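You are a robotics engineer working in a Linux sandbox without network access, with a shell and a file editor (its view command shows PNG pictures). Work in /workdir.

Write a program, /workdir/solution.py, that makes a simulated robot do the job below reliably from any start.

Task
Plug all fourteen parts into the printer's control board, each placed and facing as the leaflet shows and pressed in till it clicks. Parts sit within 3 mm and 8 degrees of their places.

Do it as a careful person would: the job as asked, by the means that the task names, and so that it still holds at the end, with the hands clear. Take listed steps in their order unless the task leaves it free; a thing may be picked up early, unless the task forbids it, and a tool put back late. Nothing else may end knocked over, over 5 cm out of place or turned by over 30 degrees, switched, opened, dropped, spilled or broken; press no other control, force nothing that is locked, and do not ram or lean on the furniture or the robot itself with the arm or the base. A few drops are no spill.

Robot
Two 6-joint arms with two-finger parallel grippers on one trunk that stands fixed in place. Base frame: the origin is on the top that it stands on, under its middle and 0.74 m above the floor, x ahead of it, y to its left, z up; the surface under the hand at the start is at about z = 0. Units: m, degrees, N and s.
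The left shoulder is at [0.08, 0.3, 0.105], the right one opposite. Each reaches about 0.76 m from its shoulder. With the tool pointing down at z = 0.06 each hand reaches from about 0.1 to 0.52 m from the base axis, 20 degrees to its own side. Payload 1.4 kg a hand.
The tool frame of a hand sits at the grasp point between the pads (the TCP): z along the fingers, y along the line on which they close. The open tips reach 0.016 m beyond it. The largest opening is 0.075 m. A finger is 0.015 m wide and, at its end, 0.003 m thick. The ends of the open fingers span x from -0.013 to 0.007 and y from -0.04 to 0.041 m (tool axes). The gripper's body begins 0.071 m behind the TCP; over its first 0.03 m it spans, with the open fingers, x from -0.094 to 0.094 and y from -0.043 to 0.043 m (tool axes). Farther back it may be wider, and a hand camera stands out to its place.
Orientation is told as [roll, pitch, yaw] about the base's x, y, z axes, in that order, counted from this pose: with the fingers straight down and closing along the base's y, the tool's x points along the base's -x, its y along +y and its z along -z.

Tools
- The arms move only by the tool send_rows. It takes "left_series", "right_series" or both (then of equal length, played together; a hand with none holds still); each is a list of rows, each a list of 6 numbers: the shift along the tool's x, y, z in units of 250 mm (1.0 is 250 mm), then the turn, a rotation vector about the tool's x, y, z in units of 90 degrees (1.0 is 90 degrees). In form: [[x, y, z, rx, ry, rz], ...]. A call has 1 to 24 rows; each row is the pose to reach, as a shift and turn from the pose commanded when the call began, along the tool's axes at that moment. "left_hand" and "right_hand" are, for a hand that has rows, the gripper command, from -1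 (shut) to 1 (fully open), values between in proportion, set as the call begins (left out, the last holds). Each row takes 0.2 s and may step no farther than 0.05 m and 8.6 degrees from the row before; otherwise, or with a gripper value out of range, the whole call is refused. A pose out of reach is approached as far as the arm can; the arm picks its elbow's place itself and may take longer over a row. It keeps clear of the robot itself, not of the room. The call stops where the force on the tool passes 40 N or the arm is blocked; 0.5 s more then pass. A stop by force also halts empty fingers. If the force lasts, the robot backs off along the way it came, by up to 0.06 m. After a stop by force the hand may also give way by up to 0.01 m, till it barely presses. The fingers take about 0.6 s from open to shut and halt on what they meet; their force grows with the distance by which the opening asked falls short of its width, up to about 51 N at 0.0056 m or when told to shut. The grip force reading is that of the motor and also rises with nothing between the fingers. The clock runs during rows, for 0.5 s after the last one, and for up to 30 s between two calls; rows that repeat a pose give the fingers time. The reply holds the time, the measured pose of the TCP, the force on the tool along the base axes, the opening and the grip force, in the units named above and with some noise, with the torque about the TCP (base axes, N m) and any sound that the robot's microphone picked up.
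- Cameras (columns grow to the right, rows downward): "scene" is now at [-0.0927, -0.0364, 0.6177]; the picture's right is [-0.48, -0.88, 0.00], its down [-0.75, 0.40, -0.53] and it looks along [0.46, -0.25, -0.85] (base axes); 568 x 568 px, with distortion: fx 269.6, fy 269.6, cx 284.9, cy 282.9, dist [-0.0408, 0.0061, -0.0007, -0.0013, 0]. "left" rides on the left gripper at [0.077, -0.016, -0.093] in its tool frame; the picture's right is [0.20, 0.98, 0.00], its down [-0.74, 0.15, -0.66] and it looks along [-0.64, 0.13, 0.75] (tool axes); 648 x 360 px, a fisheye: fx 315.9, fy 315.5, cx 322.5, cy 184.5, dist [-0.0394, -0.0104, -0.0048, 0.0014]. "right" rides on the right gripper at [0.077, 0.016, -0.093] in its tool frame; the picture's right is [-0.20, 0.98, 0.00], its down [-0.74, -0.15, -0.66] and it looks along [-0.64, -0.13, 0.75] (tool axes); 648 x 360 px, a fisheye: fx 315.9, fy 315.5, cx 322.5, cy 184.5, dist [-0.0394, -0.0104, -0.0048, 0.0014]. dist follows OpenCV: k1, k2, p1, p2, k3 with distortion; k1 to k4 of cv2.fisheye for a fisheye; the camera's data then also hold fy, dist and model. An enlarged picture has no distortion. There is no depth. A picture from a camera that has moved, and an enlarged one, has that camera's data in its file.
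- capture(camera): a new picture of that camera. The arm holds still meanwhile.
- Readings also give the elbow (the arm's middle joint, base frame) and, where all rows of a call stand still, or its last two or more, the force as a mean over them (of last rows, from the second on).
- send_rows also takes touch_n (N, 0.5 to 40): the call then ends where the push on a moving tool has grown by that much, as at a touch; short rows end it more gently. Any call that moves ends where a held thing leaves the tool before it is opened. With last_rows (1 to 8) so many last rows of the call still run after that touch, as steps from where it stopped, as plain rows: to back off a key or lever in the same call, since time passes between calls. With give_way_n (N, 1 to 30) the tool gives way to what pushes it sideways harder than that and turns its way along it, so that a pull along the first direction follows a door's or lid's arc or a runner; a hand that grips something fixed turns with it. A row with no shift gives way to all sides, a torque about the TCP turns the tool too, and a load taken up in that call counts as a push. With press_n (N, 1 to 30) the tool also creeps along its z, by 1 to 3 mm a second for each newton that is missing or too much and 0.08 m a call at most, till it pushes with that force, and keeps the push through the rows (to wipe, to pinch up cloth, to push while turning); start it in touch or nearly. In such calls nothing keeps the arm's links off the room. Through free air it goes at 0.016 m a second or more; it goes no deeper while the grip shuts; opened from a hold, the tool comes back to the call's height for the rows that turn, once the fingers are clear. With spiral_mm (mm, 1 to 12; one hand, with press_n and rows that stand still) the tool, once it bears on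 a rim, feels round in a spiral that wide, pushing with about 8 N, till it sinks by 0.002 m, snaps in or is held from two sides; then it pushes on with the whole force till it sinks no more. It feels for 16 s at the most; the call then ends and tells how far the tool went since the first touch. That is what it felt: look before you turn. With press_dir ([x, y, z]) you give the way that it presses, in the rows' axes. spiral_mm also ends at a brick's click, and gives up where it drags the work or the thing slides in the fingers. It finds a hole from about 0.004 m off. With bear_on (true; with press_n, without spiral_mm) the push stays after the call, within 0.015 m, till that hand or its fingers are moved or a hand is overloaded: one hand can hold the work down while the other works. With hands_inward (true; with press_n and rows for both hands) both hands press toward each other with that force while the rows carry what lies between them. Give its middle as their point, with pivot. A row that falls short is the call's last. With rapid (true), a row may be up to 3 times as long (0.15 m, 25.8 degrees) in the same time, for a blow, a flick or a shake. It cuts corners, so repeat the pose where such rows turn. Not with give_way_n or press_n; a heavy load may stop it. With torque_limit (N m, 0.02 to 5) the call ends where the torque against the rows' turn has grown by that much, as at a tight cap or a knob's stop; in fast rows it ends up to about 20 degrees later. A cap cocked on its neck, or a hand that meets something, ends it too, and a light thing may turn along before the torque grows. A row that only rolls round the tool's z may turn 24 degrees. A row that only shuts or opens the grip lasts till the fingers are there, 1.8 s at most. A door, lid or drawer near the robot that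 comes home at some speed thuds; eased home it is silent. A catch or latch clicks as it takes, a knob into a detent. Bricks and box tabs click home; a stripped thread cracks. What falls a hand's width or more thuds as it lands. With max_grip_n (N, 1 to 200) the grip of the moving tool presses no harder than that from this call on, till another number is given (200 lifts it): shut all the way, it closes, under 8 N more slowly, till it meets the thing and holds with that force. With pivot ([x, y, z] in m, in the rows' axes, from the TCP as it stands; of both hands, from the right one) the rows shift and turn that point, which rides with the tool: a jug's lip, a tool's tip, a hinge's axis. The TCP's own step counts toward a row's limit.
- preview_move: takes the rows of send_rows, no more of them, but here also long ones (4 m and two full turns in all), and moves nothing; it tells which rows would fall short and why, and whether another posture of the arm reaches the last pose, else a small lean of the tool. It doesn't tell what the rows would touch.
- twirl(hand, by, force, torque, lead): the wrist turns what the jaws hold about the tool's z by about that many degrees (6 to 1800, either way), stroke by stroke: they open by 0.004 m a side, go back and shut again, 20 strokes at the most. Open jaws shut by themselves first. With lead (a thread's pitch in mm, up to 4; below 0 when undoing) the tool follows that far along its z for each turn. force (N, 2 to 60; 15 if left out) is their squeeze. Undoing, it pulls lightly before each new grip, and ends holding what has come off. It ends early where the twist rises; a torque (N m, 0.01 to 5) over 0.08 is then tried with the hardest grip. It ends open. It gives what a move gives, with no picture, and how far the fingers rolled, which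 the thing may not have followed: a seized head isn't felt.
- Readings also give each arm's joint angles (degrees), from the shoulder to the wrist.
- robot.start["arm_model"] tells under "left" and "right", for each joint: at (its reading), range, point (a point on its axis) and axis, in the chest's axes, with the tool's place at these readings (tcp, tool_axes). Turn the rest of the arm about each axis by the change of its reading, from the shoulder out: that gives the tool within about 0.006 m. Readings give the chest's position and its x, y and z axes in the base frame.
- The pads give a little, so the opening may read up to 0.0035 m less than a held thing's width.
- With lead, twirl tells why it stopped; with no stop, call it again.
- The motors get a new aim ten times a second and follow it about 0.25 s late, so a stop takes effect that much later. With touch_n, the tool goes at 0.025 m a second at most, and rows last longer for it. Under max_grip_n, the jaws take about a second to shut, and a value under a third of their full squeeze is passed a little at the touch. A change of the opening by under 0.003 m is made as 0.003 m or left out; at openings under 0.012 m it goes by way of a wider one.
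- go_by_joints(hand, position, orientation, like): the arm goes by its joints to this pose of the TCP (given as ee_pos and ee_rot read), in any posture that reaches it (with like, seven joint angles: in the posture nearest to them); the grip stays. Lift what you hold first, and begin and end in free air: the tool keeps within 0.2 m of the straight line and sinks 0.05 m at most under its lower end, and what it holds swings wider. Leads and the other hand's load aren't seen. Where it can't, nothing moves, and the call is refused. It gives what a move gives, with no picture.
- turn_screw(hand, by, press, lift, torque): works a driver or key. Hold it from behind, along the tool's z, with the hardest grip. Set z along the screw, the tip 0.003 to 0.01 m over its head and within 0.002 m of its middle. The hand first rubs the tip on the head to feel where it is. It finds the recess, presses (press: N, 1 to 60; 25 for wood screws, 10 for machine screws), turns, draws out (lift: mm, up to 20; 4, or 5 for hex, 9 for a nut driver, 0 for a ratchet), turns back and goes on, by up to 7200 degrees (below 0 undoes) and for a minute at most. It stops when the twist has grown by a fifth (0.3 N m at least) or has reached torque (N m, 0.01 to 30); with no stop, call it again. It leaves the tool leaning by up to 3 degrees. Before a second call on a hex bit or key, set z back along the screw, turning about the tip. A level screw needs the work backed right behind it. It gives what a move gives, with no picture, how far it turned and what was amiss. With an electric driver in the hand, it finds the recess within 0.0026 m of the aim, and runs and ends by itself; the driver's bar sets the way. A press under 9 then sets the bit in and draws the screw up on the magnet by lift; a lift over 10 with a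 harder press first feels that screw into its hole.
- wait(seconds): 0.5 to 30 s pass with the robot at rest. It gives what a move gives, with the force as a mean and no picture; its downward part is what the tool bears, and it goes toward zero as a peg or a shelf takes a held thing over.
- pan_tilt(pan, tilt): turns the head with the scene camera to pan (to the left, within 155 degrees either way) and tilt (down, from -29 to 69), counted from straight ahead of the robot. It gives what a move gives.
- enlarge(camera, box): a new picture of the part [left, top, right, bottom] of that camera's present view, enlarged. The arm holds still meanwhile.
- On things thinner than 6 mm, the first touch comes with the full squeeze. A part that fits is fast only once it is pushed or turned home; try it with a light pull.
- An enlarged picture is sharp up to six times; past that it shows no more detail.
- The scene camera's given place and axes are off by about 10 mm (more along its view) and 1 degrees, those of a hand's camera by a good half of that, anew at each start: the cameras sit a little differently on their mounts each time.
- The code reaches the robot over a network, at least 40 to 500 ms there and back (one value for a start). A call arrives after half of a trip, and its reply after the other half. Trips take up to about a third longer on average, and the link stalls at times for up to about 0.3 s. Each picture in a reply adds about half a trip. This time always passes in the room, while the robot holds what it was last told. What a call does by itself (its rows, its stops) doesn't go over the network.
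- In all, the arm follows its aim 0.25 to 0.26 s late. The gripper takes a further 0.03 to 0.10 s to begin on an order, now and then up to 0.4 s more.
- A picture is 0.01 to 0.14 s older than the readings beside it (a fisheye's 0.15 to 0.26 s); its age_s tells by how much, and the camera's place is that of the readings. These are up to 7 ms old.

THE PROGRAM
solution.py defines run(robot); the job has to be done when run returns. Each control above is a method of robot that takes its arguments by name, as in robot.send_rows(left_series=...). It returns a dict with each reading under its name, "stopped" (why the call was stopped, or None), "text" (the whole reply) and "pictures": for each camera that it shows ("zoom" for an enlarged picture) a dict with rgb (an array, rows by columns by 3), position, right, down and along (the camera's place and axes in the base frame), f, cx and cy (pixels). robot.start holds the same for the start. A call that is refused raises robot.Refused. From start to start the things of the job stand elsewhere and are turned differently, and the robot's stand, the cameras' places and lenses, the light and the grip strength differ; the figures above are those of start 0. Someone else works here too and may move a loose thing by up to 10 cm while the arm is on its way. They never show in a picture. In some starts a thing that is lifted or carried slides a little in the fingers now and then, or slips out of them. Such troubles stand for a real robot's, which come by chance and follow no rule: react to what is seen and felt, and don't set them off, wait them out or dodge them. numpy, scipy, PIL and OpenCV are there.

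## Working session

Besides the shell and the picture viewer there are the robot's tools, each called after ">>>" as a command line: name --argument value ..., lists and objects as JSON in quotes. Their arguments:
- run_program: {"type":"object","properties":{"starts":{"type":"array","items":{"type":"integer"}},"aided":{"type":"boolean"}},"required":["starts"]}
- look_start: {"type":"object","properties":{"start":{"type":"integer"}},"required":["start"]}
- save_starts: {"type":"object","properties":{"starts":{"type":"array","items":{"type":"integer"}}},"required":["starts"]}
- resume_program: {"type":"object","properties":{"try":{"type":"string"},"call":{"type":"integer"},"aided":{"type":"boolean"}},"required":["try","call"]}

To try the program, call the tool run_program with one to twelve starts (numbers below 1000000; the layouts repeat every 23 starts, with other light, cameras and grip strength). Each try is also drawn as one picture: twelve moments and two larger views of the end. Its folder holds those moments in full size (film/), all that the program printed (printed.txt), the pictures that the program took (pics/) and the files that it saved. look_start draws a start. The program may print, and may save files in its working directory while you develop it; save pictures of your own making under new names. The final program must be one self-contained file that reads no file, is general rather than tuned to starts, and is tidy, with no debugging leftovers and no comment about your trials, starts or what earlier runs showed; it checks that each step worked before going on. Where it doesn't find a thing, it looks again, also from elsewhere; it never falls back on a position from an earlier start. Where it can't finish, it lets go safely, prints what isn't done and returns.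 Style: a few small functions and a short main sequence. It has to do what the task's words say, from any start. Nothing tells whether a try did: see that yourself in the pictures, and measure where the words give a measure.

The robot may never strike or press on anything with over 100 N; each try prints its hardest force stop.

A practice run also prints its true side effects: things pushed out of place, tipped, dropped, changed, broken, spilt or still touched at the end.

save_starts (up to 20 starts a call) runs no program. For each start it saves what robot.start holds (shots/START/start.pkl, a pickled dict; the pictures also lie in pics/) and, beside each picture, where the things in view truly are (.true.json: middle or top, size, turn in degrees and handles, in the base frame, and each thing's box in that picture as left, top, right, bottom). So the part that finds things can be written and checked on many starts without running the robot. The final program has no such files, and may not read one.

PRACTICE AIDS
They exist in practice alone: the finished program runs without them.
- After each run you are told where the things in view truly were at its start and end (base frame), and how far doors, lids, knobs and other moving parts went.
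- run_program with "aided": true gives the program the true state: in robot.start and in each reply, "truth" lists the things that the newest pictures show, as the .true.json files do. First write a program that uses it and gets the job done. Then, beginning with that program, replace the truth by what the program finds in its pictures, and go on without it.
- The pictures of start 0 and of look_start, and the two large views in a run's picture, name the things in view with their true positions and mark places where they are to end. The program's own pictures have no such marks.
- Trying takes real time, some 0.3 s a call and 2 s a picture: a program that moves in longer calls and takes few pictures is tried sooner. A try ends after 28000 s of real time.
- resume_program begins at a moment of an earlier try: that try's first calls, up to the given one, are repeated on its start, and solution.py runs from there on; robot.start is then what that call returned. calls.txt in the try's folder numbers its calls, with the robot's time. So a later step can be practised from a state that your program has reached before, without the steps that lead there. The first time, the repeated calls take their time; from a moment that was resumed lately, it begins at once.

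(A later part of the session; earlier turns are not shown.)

```bash
cd /workdir; tail -8 /tmp/mon.txt; cat runs/025_start*/trace.txt | grep "not free" | sed -E 's/.*\] row/row/; s/[0-9.]+/#/g' | sed -E 's/row (#, )*# \(/(/' | cut -c1-70 | sort | uniq -c | sort -rn | head; cat runs/025_start1[2468]/trace.txt runs/025_start8/trace.txt | grep "not free" | cut -c1-170 | head -30; grep -h "travel" runs/025_start*/trace.txt | cut -c1-170
```

```text
bash: line 461: setsid: command not found
     64 [# #s]    not free [ #  #  #  # -#  #] : (row #: the arm would meet th
     64 [# #s]    not free [ #  #  #  #  # -#] : (row #: joint # at its end (#
     30 [# #s]    not free [-#  #  #  #  #  #] : (row #: joint # at its end (#
     17 [# #s]    not free [-# -#  #   #  -#  -#] : (row #: the arm would meet
     16 [# #s]    not free [ -#   #   #   #   -# -#] : (row #: the arm would m
     11 [# #s]    not free [-#   #  #  #  # #] : (row #: joint # at its end (#
      6 [# #s]    not free [  #  -#   #   #  -# -#] : (row #: joint # at its e
      5 [# #s]    not free [ #  -#  #  #   # #] : (row #: joint # at its end (
      5 [# #s]    not free [ #  #  #  # -# -#] : (row #: joint # at its end (#
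      4 [# #s]    not free [-#  #  #  # -#  #] : (row #: the arm would meet th
[47 146s]    not free [-90.  33.  11.  72.  36.  51.] : row 7, 8, 9 (row 7: joint 4 at its end (1 is at the shoulder); short by 0.067 m a
[122 282s]    not free [-89.  31.  15.  66.  33.  55.] : row 7, 8, 9 (row 7: joint 4 at its end (1 is at the shoulder); short by 0.063 m a
[159 282s]    not free [-71.  12.  24.  54.  -2.  79.] : row 6 (row 6: joint 6 at its end (1 is at the shoulder); short by 0.036 m and 194
[238 367s]    not free [-89.  31.  15.  66.  33.  55.] : row 8, 9 (row 8: joint 4 at its end (1 is at the shoulder); short by 0.076 m and 
[305 517s]    not free [-90.  33.  11.  72.  36.  51.] : row 6, 7, 8, 9 (row 6: joint 4 at its end (1 is at the shoulder); short by 0.065 
[396 672s]    not free [-89.  31.  15.  66.  33.  55.] : row 6 (row 6: joint 6 at its end (1 is at the shoulder); short by 0.051 m and 195
[431 672s]    not free [27. 12. 37. 37. 35. 96.] : row 8, 9 (row 8: joint 6 at its end (1 is at the shoulder); short by 0.012 m and 
[445 722s]    not free [-90.  33.  11.  72.  36.  51.] : row 6, 7, 8, 9 (row 6: joint 6 at its end (1 is at the shoulder); short by 0.05 m
[459 722s]    not free [-89.  31.  15.  66.  33.  55.] : row 6, 7, 8 (row 6: joint 6 at its end (1 is at the shoulder); short by 0.049 m a
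[491 722s]    not free [-71.  12.  24.  54.  -2.  79.] : row 6 (row 6: joint 6 at its end (1 is at the shoulder); short by 0.046 m and 188
[503 722s]    not free [ 44.   6.  32.  53.   0. 114.] : row 8, 9 (row 8: joint 6 at its end (1 is at the shoulder); short by 0.01 m and 1
[517 778s]    not free [-90.  33.  12.  71.  37.  52.] : row 7 (row 7: joint 4 at its end (1 is at the shoulder); short by 0.087 m and 322
[530 778s]    not free [-89.  31.  15.  66.  33.  55.] : row 7 (row 7: joint 4 at its end (1 is at the shoulder); short by 0.084 m and 314
[564 778s]    not free [-71.  12.  24.  54.  -2.  79.] : row 7, 8, 9 (row 7: joint 4 at its end (1 is at the shoulder); short by 0.059 m a
[652 1007s]    not free [-80. -25.  68.   2.   2.  -5.] : row 7 (row 7: joint 6 at its end (1 is at the shoulder); short by 0.075 m and 251
[660 1007s]    not free [-89.  31.  15.  66.  33.  55.] : row 6, 7, 8, 9 (row 6: joint 4 at its end (1 is at the shoulder); short by 0.073 
[771 1234s]    not free [ 90.  -3.  59.  34. -45. -90.] : row 7, 8, 9 (row 7: joint 6 at its end (1 is at the shoulder); short by 0.017 m a
[778 1234s]    not free [ 90.  -3.  59.  34. -45. -90.] : row 7, 8, 9 (row 7: joint 6 at its end (1 is at the shoulder); short by 0.017 m a
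[1024 1887s]    not free [  74.   -0.   53.   24.  -38. -110.] : row 7, 8, 9 (row 7: joint 6 at its end (1 is at the shoulder); short by 0.019 m a
[1226 2454s]    not free [ 77.  27.  19.  68. -33. -51.] : row 8, 9 (row 8: joint 4 at its end (1 is at the shoulder); short by 0.041 m and 
[1263 2454s]    not free [ 57.   8.  28.  55.   1. -64.] : row 8, 9 (row 8: joint 6 at its end (1 is at the shoulder); short by 0.016 m and 
[1287 2454s]    not free [ 49. -25.  57.  59.  -5.  95.] : row 9 (row 9: the arm would meet the robot's body; short by 0.007 m and 0.0 degre
[1345 2619s]    not free [ 82.  31.  14.  71. -31. -47.] : row 8, 9 (row 8: joint 4 at its end (1 is at the shoulder); short by 0.02 m and 3
[108 328s]    not free [-89.  31.  15.  66.  34.  53.] : row 7, 8, 9 (row 7: joint 4 at its end (1 is at the shoulder); short by 0.059 m a
[146 328s]    not free [ 12.  17.  19.  55.   0. 107.] : row 8, 9 (row 8: joint 6 at its end (1 is at the shoulder); short by 0.01 m and 1
[160 383s]    not free [-107.   29.   19.   69.   36.   47.] : row 8 (row 8: joint 4 at its end (1 is at the shoulder); short by 0.068 m and 323
[320 823s]    not free [ 51.   5.  30.  56.   1. 108.] : row 7, 8, 9 (row 7: joint 6 at its end (1 is at the shoulder); short by 0.012 m a
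[334 862s]    not free [ 41.   1.  34.  55.   1. 102.] : row 8, 9 (row 8: joint 6 at its end (1 is at the shoulder); short by 0.01 m and 1
[348 901s]    not free [48.  6. 29. 56.  1. 89.] : row 8, 9 (row 8: joint 6 at its end (1 is at the shoulder); short by 0.011 m and 
[411 1085s]    not free [-89.  31.  15.  66.  34.  53.] : row 7, 8, 9 (row 7: joint 6 at its end (1 is at the shoulder); short by 0.045 m a
[25 73s]    travel [ -0.  25. -14.  79.  -1.  -1.] to [20.  0.  8. 80.  0.  0.] got [17.  1.  7. 78. -6.  4.]
[362 946s]    travel [17.  2.  7. 78. -6.  3.] to [20.  0.  8. 80.  0.  0.] got [18. -0.  9. 79. -6.  3.]
[1118 2942s]    travel [18. -0.  8. 79. -6.  2.] to [20.  0.  8. 80.  0.  0.] got [19. -1.  8. 82. -6.  2.]
[402 770s]    travel [-46.   3.  24.  65.  -1.  74.] to [19. 20.  0. 72.  0. 19.] got [-39.   4.  16.  72.  -0.  67.]
[680 1521s]    travel [ 54. -32.  64.  18.   1.  -6.] to [18. 38. -9. 82. 28. 56.] got [ 20.  35. -25.  87.  25.  54.]
[819 1846s]    travel [ 54. -33.  64.  18.   1.  -6.] to [ 78.  27.  14.  78. -34. -49.] got [ 77.  22.  -1.  86. -33. -50.]
[8190 7371s]    travel [-95.  10.  36.  80.  23. -41.] to [-105.   11.   40.   84.   12.   74.] got [-97.  10.  32.  83.  21. -22.]
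[8202 7391s]    travel [-85.  14.  30.  82.  20. -44.] to [-83.  14.  31.  83.   6.  41.] got [-85.  14.  30.  82.  15. -13.]
[8211 7414s]    travel [-111.   15.   40.   84.   15.   63.] to [-93.   8.  36.  81.  25. -39.] got [-100.    9.   36.   85.   19.    5.]
[8544 7621s]    travel [-94.  10.  35.  80.  23. -41.] to [-92.  10.  36.  81.   9.  46.] got [-94.  10.  35.  80.  22. -32.]
[8555 7641s]    travel [-94.   9.  35.  79.  23. -39.] to [-105.   11.   40.   84.   12.   74.] got [-95.   9.  36.  79.  23. -31.]
[8556 7642s]    travel [-95.   9.  36.  79.  23. -31.] to [-89. -14.  34.  83.  17.  -2.] got [-95.   8.  36.  79.  23. -30.]
[8569 7675s]    travel [-111.   15.   41.   84.   15.   63.] to [-84.  14.  32.  83.  21. -45.] got [-97.  12.  34.  86.  17.  10.]
[8904 7880s]    travel [-77. -31.  35.  87.   2.  67.] to [-115.    0.    8.   80.    0.    0.] got [-115.   -1.   -1.   87.    2.    1.]
[8916 7899s]    travel [-93.   9.  38.  79.  24. -40.] to [-92.  10.  36.  81.   9.  46.] got [-94.   9.  36.  81.  23. -40.]
[9267 8123s]    travel [-90.  18.  32.  82.  23. -33.] to [-92.  10.  36.  81.   9.  46.] got [-90.  18.  29.  85.  21. -19.]
[9277 8140s]    travel [-91.  17.  30.  82.  21. -32.] to [-83.  14.  31.  83.   6.  41.] got [-89.  17.  30.  82.  18. -16.]
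[9278 8141s]    travel [-89.  17.  30.  82.  18. -16.] to [-104.  -16.   39.   84.   21.   14.] got [-89.  17.  30.  82.  18. -15.]
[9601 8322s]    travel [-83.  13.  31.  84.  21. -45.] to [-62. -32.  53.  75.  17. -99.] got [-71. -13.  43.  79.  20. -78.]
[9612 8342s]    travel [-91.  18.  30.  82.  22. -33.] to [-92.  10.  36.  81.   9.  46.] got [-91.  18.  30.  82.  21. -24.]
[9623 8361s]    travel [-94.   9.  35.  79.  23. -39.] to [-92.  10.  36.  81.   9.  46.] got [-94.   9.  35.  79.  22. -28.]
[9624 8362s]    travel [-94.   9.  35.  79.  22. -28.] to [-89. -14.  34.  83.  17.  -2.] got [-94.   9.  35.  79.  22. -28.]
[9637 8394s]    travel [-59.  10.  28.  83.   5. -29.] to [-105.   11.   40.   85.   12.   74.] got [-71.  10.  31.  84.   7.   3.]
[9995 8632s]    travel [-98.  14.  36.  79.  26. -29.] to [-105.   11.   40.   84.   12.   75.] got [-99.  13.  30.  86.  24. -18.]
[10006 8653s]    travel [-93.   9.  35.  79.  24. -38.] to [-101.    5.   41.   79.   12.   52.] got [-95.   9.  34.  81.  22. -25.]
[10007 8654s]    travel [-95.   9.  34.  81.  22. -25.] to [-89. -14.  34.  83.  17.  -2.] got [-95.   7.  34.  81.  22. -25.]
[10056 8760s]    travel [-75. -31.  50.  32.  -1.  -3.] to [-115.    0.    8.   80.    0.    0.] got [-114.    2.   -0.   87.    0.   -0.]
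[495 1176s]    travel [18.  0.  8. 78. -6.  3.] to [20.  0.  8. 80.  0.  0.] got [19. -1.  8. 79. -6.  3.]
[874 2137s]    travel [-30.  38.  -7.  79.  30.  57.] to [ 62. -10.  42.  32. -38.  56.] got [-29.  38. -12.  83.  29.  57.]
[997 2476s]    travel [ 55.  -5.  35.  82.   9. -95.] to [ 81.  11.  35.  79. -19.   6.] got [ 75.   8.  34.  80. -10. -22.]
```

```bash
cd /workdir; ls; ls src dev runs | head -120; wc -l src/*.py
```

```text
__pycache__
dev
old
pics
runs
shots
solution.py
src
start0
dev:
a4.py
a5.py
a6.py
base.py
board.pkl
build.sh
c008.pkl
c008b.pkl
col1.py
col2.py
col3.py
cols.pkl
e1.py
e2.py
e3.py
e4.py
e5.py
fing0.py
fing1.py
finger.pkl
fitboard.py
fitparts.py
fitworld.py
geo.py
hooks.py
hooks0.py
k1.py
k2.py
k3.py
k4.py
k5.py
kerr.py
kin.py
kin2.py
kmodel.py
lib.py
m1.py
m10.py
m11.py
m12.py
m13.py
m14.py
m2.py
m20.py
m21.py
m3.py
m4.py
m5.py
m6.py
m7.py
m8.py
m9.py
mock.py
mont.py
p1.py
p10.py
p11.py
p12.py
p2.py
p3.py
p4.py
p5.py
p6.py
p7.py
p8.py
p9.py
parts.pkl
parts0.py
pl.py
pr.py
runlog.py
s1.py
sfm.pkl
sfm.py
sfm2.pkl
sfm2.py
show.py
st1.py
st2.py
st3.py
sub.py
t1.pkl
t1.py
t2.py
t3.py
tr.sh
v1.py
v2.py
v3.py
v5.py
v6.py
vis.py
w1.py
w2.py
w3.py
w4.py
w5.py
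w6.py
w7.py
w8.py
world.pkl
world0.py
world1.pkl
world2.pkl
x1.py
x10.py
x2.py
x3.py
x4.py
x5.py
x6.py
x7.py
x8.py
x9.py

runs:
002_start1
003_start0
004_start0
  322 src/a_geometry.py
  254 src/b_vision.py
   66 src/c_room.py
  253 src/d_arm.py
  211 src/e_plan.py
  234 src/f_look.py
  165 src/g_job.py
   79 src/h_main.py
 1584 total
```

```bash
cd /workdir; cat src/a_geometry.py src/c_room.py
```

```text
"""Plug the fourteen parts into the printer's control board.

Lengths are in mm. The world frame lies on the table under the middle of the board's case,
with x away from the robot. A part's frame lies under its middle, with its front toward -y.
"""
from collections import Counter, namedtuple
from contextlib import suppress
from functools import cache
from itertools import product

import cv2
import numpy as np
from scipy.optimize import least_squares
from scipy.spatial import ConvexHull


# ---------------------------------------------------------------- geometry

SIGNS = np.array(list(product((-1, 1), repeat=3)))
CORNERS = list(product((-1, 1), repeat=2))
UP = np.array([0, 0, 1.0])
DOWN = np.diag([-1.0, 1.0, -1.0])
DEGREE = np.radians(1)
UNITS = np.repeat([1, DEGREE], 3)
norm = np.linalg.norm


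def unit(v):
    return v / (norm(v, axis=-1, keepdims=True) + 1e-12)


def pose(R=np.eye(3), p=(0, 0, 0)):
    T = np.eye(4)
    T[:3, :3], T[:3, 3] = R, p
    return T


def shift(p):
    return pose(p=p)


def inv(T):
    return pose(T[:3, :3].T, -T[:3, :3].T @ T[:3, 3])


def place(T, points):
    return points @ T[:3, :3].T + T[:3, 3]


def turn(vector):
    return cv2.Rodrigues(np.array(vector, float))[0]


def spin(axis, degrees):
    return turn(np.eye(3)[axis] * np.radians(degrees))


def turn_of(T):
    return cv2.Rodrigues(np.array(T[:3, :3]))[0].ravel()


def angle(A, B):
    return np.degrees(np.arccos(np.clip(((A[..., :3, :3] * B[:3, :3]).sum((-2, -1)) - 1) / 2, -1, 1)))


def nudge(x, about=np.zeros(3)):
    """The pose that turns by x[3:] about a point and shifts by x[:3]."""
    R = turn(x[3:])
    return pose(R, about - R @ about + x[:3])


def offset(T, about=np.zeros(3)):
    """The inverse of nudge."""
    return np.r_[place(T, about) - about, turn_of(T)]


def level(T):
    """The pose with only its shift on the table and its turn about the vertical."""
    return pose(turn(turn_of(T) * UP), T[:3, 3] * (1 - UP))


def facing(z):
    x = unit(np.cross([0, 1, 0] if abs(unit(z)[1]) < 0.95 else [1, 0, 0], z))
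    return np.stack([x, np.cross(unit(z), x), unit(z)], 1)


def grid(*axes):
    return np.stack(np.meshgrid(*axes, indexing="ij"), -1).reshape(-1, len(axes)).astype(float)


# ---------------------------------------------------------------- colours

# The streak that each colour makes in (log red/green, log blue/green), and its width.
HUES = dict(
    mat=((-0.26, 0.21), (-0.33, 0.28), 0.035), grey=((0, 0.01), (-0.01, -0.05), 0.05),
    pcb=((-0.22, -0.11), (-0.55, -0.3), 0.045), green=((-0.45, -0.35), (-0.95, -0.72), 0.05),
    blue=((-0.3, 0.48), (-0.7, 0.95), 0.12), purple=((0.2, 0.5), (0.6, 1.1), 0.13),
    yellow=((0.08, -0.38), (0.3, -1.9), 0.08), orange=((0.45, -0.15), (0.8, -1.15), 0.1),
    red=((0.75, 0.02), (1.5, 0.2), 0.11), pink=((0.6, 0.24), (1.05, 0.42), 0.07),
    teal=((-0.5, 0.05), (-1.6, 0.03), 0.07))
COLOURS = list(HUES) + ["black", "white", "steel", "gold", "air"]
CODE = {name: k for k, name in enumerate(COLOURS)}


def chroma(rgb):
    logs = np.log(rgb + 6)
    return np.stack([logs[..., 0] - logs[..., 1], logs[..., 2] - logs[..., 1]], -1)


@cache
def colour_table():
    cells = grid(np.arange(-2, 2, 0.025), np.arange(-2, 2, 0.025), np.arange(1, 17) ** 2)
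    ab, top = cells[:, :2] + 0.0125, cells[:, 2]
    odds = []
    for first, last, width in HUES.values():
        along = np.subtract(last, first)
        near = first + np.clip((ab - first) @ along / (along @ along), 0, 1)[:, None] * along
        var = width ** 2 + (2 / (top + 6)) ** 2
        odds.append((1 + ((ab - near) ** 2).sum(1) / var / 5) ** -3.5 / var ** 0.5 / (var ** 0.5 + norm(along) / 4))
    p = dict(zip(HUES, odds / np.sum(odds, 0)))
    grey, dark = p["grey"], np.clip((40 - top) / 20, 0, 1)
    p.update(black=np.maximum(dark, grey * np.clip((160 - top) / 60, 0, 1)), grey=np.maximum(grey, dark),
             white=grey * np.clip((top - 25) / 40, 0, 1), steel=np.maximum(grey, 0.25),
             gold=np.maximum(p["yellow"], 0.4 * np.maximum(grey, dark)),
             air=np.maximum(dark, p["mat"] + p["pcb"] + grey))
    return np.stack([p[name] for name in COLOURS], -1).astype(np.float32).reshape(160, 160, 16, -1)


def likeness(rgb, light=0):
    """How well, from 0 to 1, each pixel goes with each of COLOURS. What is far darker than light counts as black."""
    ab = np.clip(chroma(rgb) * 40 + 80, 0, 159).astype(int)
    like = colour_table()[ab[..., 0], ab[..., 1], np.clip(np.sqrt(rgb.max(-1)) - 0.5, 0, 15).astype(int)]
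    if light:
        dark = np.clip(4 - 6.5 * rgb.max(-1) / light, 0, 1) * (1 - like[..., CODE["pcb"]])
        like += dark[..., None] * (np.eye(len(COLOURS))[CODE["black"]] - like)
    return like


def white_balance(rgb):
    """The gains that make the room, which is mostly grey, neutral."""
    pixels = cv2.GaussianBlur(rgb.astype(np.float32), (0, 0), 1.5).reshape(-1, 3)
    ab = chroma(pixels[(pixels.max(1) > 50) & (pixels.max(1) < 245)])
    grey = np.array([0.03, -0.06])
    for reach in (0.2, 0.2, 0.12, 0.08, 0.05):
        grey = np.median(ab[norm(ab - grey, axis=1) < reach], 0)
    return np.exp([-grey[0], 0, -grey[1]]).astype(np.float32)


# ---------------------------------------------------------------- shapes

class Shape:
    """Coloured convex solids, with points along their edges."""

    def __init__(self, solids, step=1.0):
        planes, points, along = [], [], []
        for _, v in solids:
            faces = ConvexHull(v).equations
            faces = faces[np.unique(faces.round(5) + 0.0, axis=0, return_index=True)[1]]
            planes.append(faces)
            on = (abs(v @ faces[:, :3].T + faces[:, 3]) < 1e-4).astype(int)
            for i, j in zip(*np.nonzero(np.triu(on @ on.T >= 2, 1))):
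                length = norm(v[j] - v[i])
                n = round(length / (step if length < 100 else 2 * step))
                points += [v[i] + (v[j] - v[i]) * (k + 0.5) / n for k in range(n)]
                along += [(v[j] - v[i]) / length] * n
        most = np.arange(max(map(len, planes)))
        self.planes = np.array([p[most % len(p)] for p in planes], np.float32)
        self.points, self.along = np.array(points), np.array(along)
        self.colour = np.array([CODE[c] for c, _ in solids] + [CODE["air"]])
        self.corners = [v for _, v in solids]
        self.bounds = np.array([(v.min(0), v.max(0)) for v in self.corners])
        self.size = self.bounds[:, 1].max(0) - self.bounds[:, 0].min(0)
        self.centre = self.bounds[:, 0].min(0) + self.size / 2
        self.radius = norm(self.size) / 2

    def cast(self, eye, rays):
        """The colour, distance and normal of what each ray meets first."""
        middle = self.bounds.mean(1) - eye
        ball = (np.diff(self.bounds, axis=1)[:, 0] ** 2).sum(1) / 4
        r, k = np.nonzero((middle ** 2).sum(1) - (rays @ middle.T) ** 2 < ball)
        slope = np.einsum("ijk,ik->ij", self.planes[k, :, :3], rays[r].astype(np.float32)) + 1e-12
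        t = -(self.planes[..., :3] @ eye.astype(np.float32) + self.planes[..., 3])[k] / slope
        entry = np.where(slope < 0, t, -np.inf)
        near = entry.max(1)
        hit = np.nonzero((near > 0) & (near <= np.where(slope > 0, t, np.inf).min(1)))[0]
        hit = hit[np.argsort(-near[hit])]
        solid, far, normal = np.full(len(rays), -1), np.full(len(rays), np.inf), np.zeros((len(rays), 3))
        solid[r[hit]], far[r[hit]] = k[hit], near[hit]
        normal[r[hit]] = self.planes[k[hit], entry[hit].argmax(1), :3]
        return self.colour[solid], far, normal


def block(colour, x, y, z0, z1, sx, sy, bevel=0):
    half = np.array([sx, sy, z1 - z0]) / 2
    insets = bevel * (1 - np.eye(3)) if bevel else [0]
    return colour, np.vstack([SIGNS * (half - inset) for inset in insets]) + (x, y, (z0 + z1) / 2)


def rounded(colour, x, y, z0, z1, sx, sy, r, bevel=0):
    rings = {(z0, r - bevel), (z0 + bevel, r), (z1 - bevel, r), (z1, r - bevel)}
    return colour, np.array([(x + a * (sx / 2 - r + s * np.cos(t)), y + b * (sy / 2 - r + s * np.sin(t)), z)
                             for a, b in CORNERS for t in np.radians([0, 30, 60, 90]) for z, s in sorted(rings)])


def disc(colour, x, y, z0, z1, r, n=12):
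    return colour, np.array([(x + r * np.cos(t), y + r * np.sin(t), z)
                             for t in np.arange(n) * 2 * np.pi / n for z in (z0, z1)])


def wall(colour, x, y, z0, z1, axis, inner, length):
    """A socket's wall with its lead-in; inner is the signed place of its inner face."""
    profile = [(0, z0), (2.4, z0), (2.4, z1), (1.2, z1), (0, z1 - 2)]
    v = np.array([(inner + np.sign(inner) * a, b, z) for a, z in profile for b in (-length / 2, length / 2)])
    return colour, v[:, [axis, 1 - axis, 2]] + (x, y, 0)


def socket(colour, x, y, z0, z1, sx, sy, front=None):
    a, b = sx / 2 + 0.5, sy / 2 + 0.5
    return [wall(front or colour, x, y, z0, z1, 0, -a, 2 * b + 4.8), wall(colour, x, y, z0, z1, 0, a, 2 * b + 4.8),
            wall(colour, x, y, z0, z1, 1, -b, 2 * a), wall(colour, x, y, z0, z1, 1, b, 2 * a),
            block("grey", x, y, z0, z0 + 0.3, 2 * a, 2 * b)]


class Kind(Shape):
    """A kind of part: its own colour, its symmetry, how deep it plugs in, its shape and what the fingers feel."""

    def __init__(self, name, mark, folds, depth, solids, body=None):
        super().__init__(solids)
        self.body = np.array(body or self.bounds)
        self.name, self.mark, self.depth = name, CODE[mark], depth
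        self.turns = np.array([pose(spin(2, 360 * k / folds)) for k in range(folds)])
        flips = np.eye(4)[:, 1:] * 180 if folds == 1 else np.outer((0, 90, 180, 270), (1, 0, 0))
        self.flips = np.array([nudge(np.r_[0, 0, 0, flip * DEGREE], self.bounds[0].mean(0)) for flip in flips])
        self.colours = np.unique(self.colour[:-1])


def fuse(colour):
    return Kind(colour + " fuse", colour, 2, 7, [
        block(colour, 0, 0, 6.4, 17, 18.6, 4.9, 0.6), block(colour, 0, 0, 16.4, 18.9, 19.2, 5.5, 0.6),
        *[block("steel", x, 0, 0, 6.4, 5.3, 0.7) for x in (-4.7, 4.7)]], [[(-9.5, -2.7, 0), (9.5, 2.7, 18.9)]])


DRIVER = Kind("stepper driver", "blue", 1, 6, [
    block("purple", 0, 0, 8.5, 10.1, 14.8, 20.3), block("yellow", 0, -8.65, 8.5, 12.5, 14.8, 3.1, 0.3),
    block("blue", 0, 1.1, 10.1, 13.1, 13.8, 13.7),
    *[block("blue", 3.1 * k, 1.1, 12.8, 24, 1.1, 13.7) for k in range(-2, 3)],
    *[block("black", x, 0, 6, 8.5, 2.2, 20.3) for x in (-6.35, 6.35)],
    *[block("gold", x, 2.54 * (k - 3.5), 0, 6, 0.7, 0.7) for x in (-6.35, 6.35) for k in range(8)]])
RELAY = Kind("heater relay", "orange", 2, 7, [
    block("orange", 0, 0, 5.8, 30.2, 16, 23.2, 1), block("black", 0, 0, 4.8, 7, 16, 23, 0.3),
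    *[block("gold", 4.9 * a, 7 * b, 0, 4.8, 0.6, 4.9) for a, b in CORNERS]])
FUSES = [fuse(colour) for colour in ("red", "blue", "yellow")]
FAN = Kind("board fan", "black", 4, 5.5, [
    rounded("black", 0, 0, 0, 10, 40, 40, 3), disc("white", 0, 0, 5, 10.2, 6.5, 16)])
TERMINAL = Kind("terminal block", "green", 1, 7, [
    block("green", 0, 0, 0, 18, 22, 14, 1),
    *[disc("steel", 5.15 * (k - 1.5), 0, 17, 18.6, 2, 8) for k in range(4)],
    *[block("black", 5.15 * (k - 1.5), -7, 9, 14.6, 3.8, 0.3) for k in range(4)]])
CARD = Kind("wireless card", "teal", 1, 7, [
    block("black", 0, 0, 0, 8, 24, 5.8, 0.4), block("teal", 0, 0, 8, 34, 24, 1.6),
    block("steel", 0, -1.7, 10.5, 24.5, 16, 2.2, 0.5)], [[(-12, -3, 0), (12, 3, 34)]])
STICK = Kind("firmware stick", "pink", 2, 10, [
    rounded("pink", 0, 0, 12, 42, 18, 9, 2.5, 1.5), block("steel", 0, 0, 0, 12, 12, 4.5)])

MAT, PCB = 8, 23.5
# The leaflet's steps in their order: the part, and its place on the board.
STEPS = [(kind, pose(spin(2, -90), (x, y, PCB + z))) for kind, x, y, z in [
    *[(DRIVER, 42, 76 - 30 * k, 0) for k in range(5)], (RELAY, 42, -81, 0),
    *[(kind, -3, 78 - 36 * k, 0) for k, kind in enumerate(FUSES)], (FAN, -3, -56, 9.4),
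    (TERMINAL, -47, 72, 0), (TERMINAL, -47, 26, 0), (CARD, -47, -22, 0), (STICK, -47, -72, 0)]]
KINDS = {kind for kind, _ in STEPS}
# The floors of the holders that keep the thin parts upright.
SLOTS = [(15, 170 + 50 * k, 9.9) for k in range(3)]
STOCK = [(kind, pose(spin(2, -90), at)) for kind, at in
         [(CARD, (10, -170, 9.9)), (STICK, (-45, -170, 9.9)), (FAN, (10, -255, 15))]]
HOLDERS = {CARD: [(10, -170, 9.9)], STICK: [*SLOTS, (-45, -170, 9.9)], **{kind: SLOTS for kind in FUSES}}


def mat_solids():
    """The mat with its foam strip and its holders."""
    solids = [rounded("mat", 40, 0, 6.5, MAT, 279.6, 659.6, 11), block("black", 75.3, 219, MAT, 13, 40, 180)]
    for x, y, top, sx, sy in [*[(x, y, 17, 5.6, 19.4) for x, y, _ in SLOTS],
                              (10, -170, 16.5, 6.2, 24.2), (-45, -170, 19.3, 4.7, 12.2)]:
        solids += socket("white", x, y, 9.6, top, sx, sy) + [block("white", x, y, MAT, 9.6, sx + 15.8, sy + 15.8)]
    return solids + [block("white", 10 + x, -255, MAT, 15, 5, 30) for x in (-12, 12)]


def case_solids():
    """The case with the empty board."""
    solids = [block("pcb", 0, 0, PCB - 1.6, PCB, 136, 200), block("grey", 0, 0, MAT, 11, 147, 211),
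              block("grey", -3, -56, PCB, PCB + 1.7, 19.3, 19.3)]
    for s in (-1, 1):
        solids += [block("grey", 74.5 * s, 0, MAT, PCB + 3, 3.2, 204),
                   block("grey", 0, 106.5 * s, MAT, PCB + 3, 140, 3.2)]
    plugs = {DRIVER: ("black", 20.3, 15), RELAY: ("black", 23, 16), TERMINAL: ("green", 14, 22),
             CARD: ("black", 5.8, 24), STICK: ("steel", 4.5, 12),
             **{kind: (COLOURS[kind.mark], 5.4, 19) for kind in FUSES}}
    for kind, seat in STEPS:
        if kind is not FAN:
            colour, sx, sy = plugs[kind]
            solids += socket(colour, *seat[:2, 3], PCB, PCB + kind.depth, sx, sy, "yellow" if kind is DRIVER else None)
    for a, b in CORNERS:
        solids += [block("white", -3 + 17.9 * a, -56 + 17.9 * b, PCB, PCB + 9.4, 9.8, 9.8),
                   wall("white", -3, -56 + 17.4 * b, PCB + 9.4, PCB + 14.9, 0, 20.5 * a, 10.9),
                   wall("white", -3 + 17.4 * a, -56, PCB + 9.4, PCB + 14.9, 1, 20.5 * b, 10.9)]
    return solids + [disc("steel", 63, 61 - 30 * k, PCB, PCB + 5.4, 3.1) for k in range(5)]


GROUND, CASE, BENCH = Shape(mat_solids(), 3), Shape(case_solids(), 3), Shape(mat_solids() + case_solids(), 3)
STAND = Shape([disc("black", 0, 0, 0, 20, 55), disc("black", 0, 0, 0, 700, 30),
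               *[block("black", 60, y, -1, 0.4, 76, 204) for y in (-300, 300)],
               *[disc("black", 65, y, 0, 150, 45) for y in (-300, 300)]], 30)
# A finger's sections: z, near x, far x, the set-back of its inner face, its thickness.
FINGER = np.array([(15.7, 5.3, -5.6, 0, 2.8), (4.1, 5.3, -15.9, 0, 5), (-11.5, 5.8, -29, 0.8, 7.7),
                   (-35.3, 6.4, -50.1, 2.3, 17.5), (-55.6, 9.3, -71.7, 3.8, 24)])


@cache
def fingers(opening):
    rings = [[[(x, side * (opening / 2 + y), z) for x in (near, far) for y in (inner, outer)]
              for z, near, far, inner, outer in FINGER] for side in (-1, 1)]
    return Shape([("black", np.vstack(ring[k:k + 2])) for ring in rings for k in range(4)], 1.5)


# ---------------------------------------------------------------- keeping clear

def finger_points():
    """Points on the fingers: x, y, z, and the side to which each goes as the fingers open."""
    points = []
    for level in (15.7, 13, 10, 7, 4, 0, -4, -8, -12, -16, -21, -26, -31, -36, -42, -48, -55):
        _, near, far, inner, outer = (np.interp(-level, -FINGER[:, 0], column) for column in FINGER.T)
        points += [(x, side * y, level, side) for x, y, side in grid((near, -2, far), (inner, outer), (-1, 1))]
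        points += [(far, side * (inner + outer) / 2, level, side) for side in (-1, 1)]
    return np.array(points)


HAND = finger_points()
TIPS = np.array([(5.3, 0, 15.7, 1), (-5.6, 0, 15.7, 1)]).T
BODY = np.vstack([grid(np.linspace(-96, 76, 10), np.linspace(-45, 45, 5), (-69,)),
                  *[grid((x,), np.linspace(-45, 45, 5), (z,))
                    for x, z in ((-94, -54), (-105, -64), (93, -78), (110, -100), (118, -130))],
                  grid((-90, -44, 0), (-42, 0, 42), (-100, -135, -170, -205))])
PAD, TIP = np.array([0, 0, 11.0]), np.array([0, 0, 15.7])
SPOT = np.array([500, 900])


class Room:
    """Height maps of the given things, the leaflets, the trays and the robot's stand."""

    def __init__(self, origin, things):
        solids = [place(T, v) for shape, T in [(STAND, shift(-origin)), *things] for v in shape.corners]
        solids += [block("grey", 200, y, 0, 62, 370, 250)[1] for y in (-620, 620)]
        self.height = np.zeros(2 * SPOT, np.float32)
        self.height[:] = np.maximum(np.arange(2 * SPOT[0]) - SPOT[0] - 212, 0)[:, None] * 1.4
        for v in sorted(solids, key=lambda v: v[:, 2].max()):
            hull = cv2.convexHull(np.rint(v[:, 1::-1] + SPOT[::-1]).astype(np.int32))
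            cv2.fillConvexPoly(self.height, hull, float(v[:, 2].max()))
        self.maps = {}

    def under(self, points, margin):
        """The greatest height within a margin of each point; with a margin below 0, the least."""
        if margin not in self.maps:
            grow = cv2.dilate if margin > 0 else cv2.erode
            self.maps[margin] = grow(self.height, np.ones((2 * abs(margin) + 1,) * 2, np.uint8))
        cell = np.clip(np.rint(points[..., :2]).astype(int) + SPOT, 0, 2 * SPOT - 1)
        return self.maps[margin][cell[..., 0], cell[..., 1]]

    def above(self, poses, points, margin):
        """How far these points stay above everything, at each of the poses."""
        world = points @ poses[..., :3, :3].swapaxes(-1, -2) + poses[..., None, :3, 3]
        return (world[..., 2] - self.under(world, margin)).min(-1)

    def clearance(self, tools, opening, margin):
        points = HAND[:, :3] + np.multiply.outer(np.multiply.outer(opening, HAND[:, 3]), (0, 0.5, 0))
        return np.minimum(self.above(tools, points, margin), self.above(tools, BODY, 15) - 3)

    def free_spots(self, foot):
        """Level places with room round them, and how unhandy each is for an arm that stands there."""
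        spots = grid(range(-185, 170, 20), range(-320, 321, 20), [0])
        spots[:, 2] = self.under(spots, 28)
        away = norm(spots - foot[:3, 3], axis=1)
        ok = (spots[:, 2] - self.under(spots, -28) < 0.5) & (away > 180) & (spots[:, 0] > foot[0, 3] + 45)
        return spots[ok], abs(away[ok] - 270) / 8

    def hides(self, eyes, target):
        """Whether anything stands between each eye and the target."""
        rays = target + (eyes - target)[:, None] * np.linspace(0.05, 1, 60)[:, None]
        return (rays[..., 2] < self.under(rays, 1)).any(1)
```

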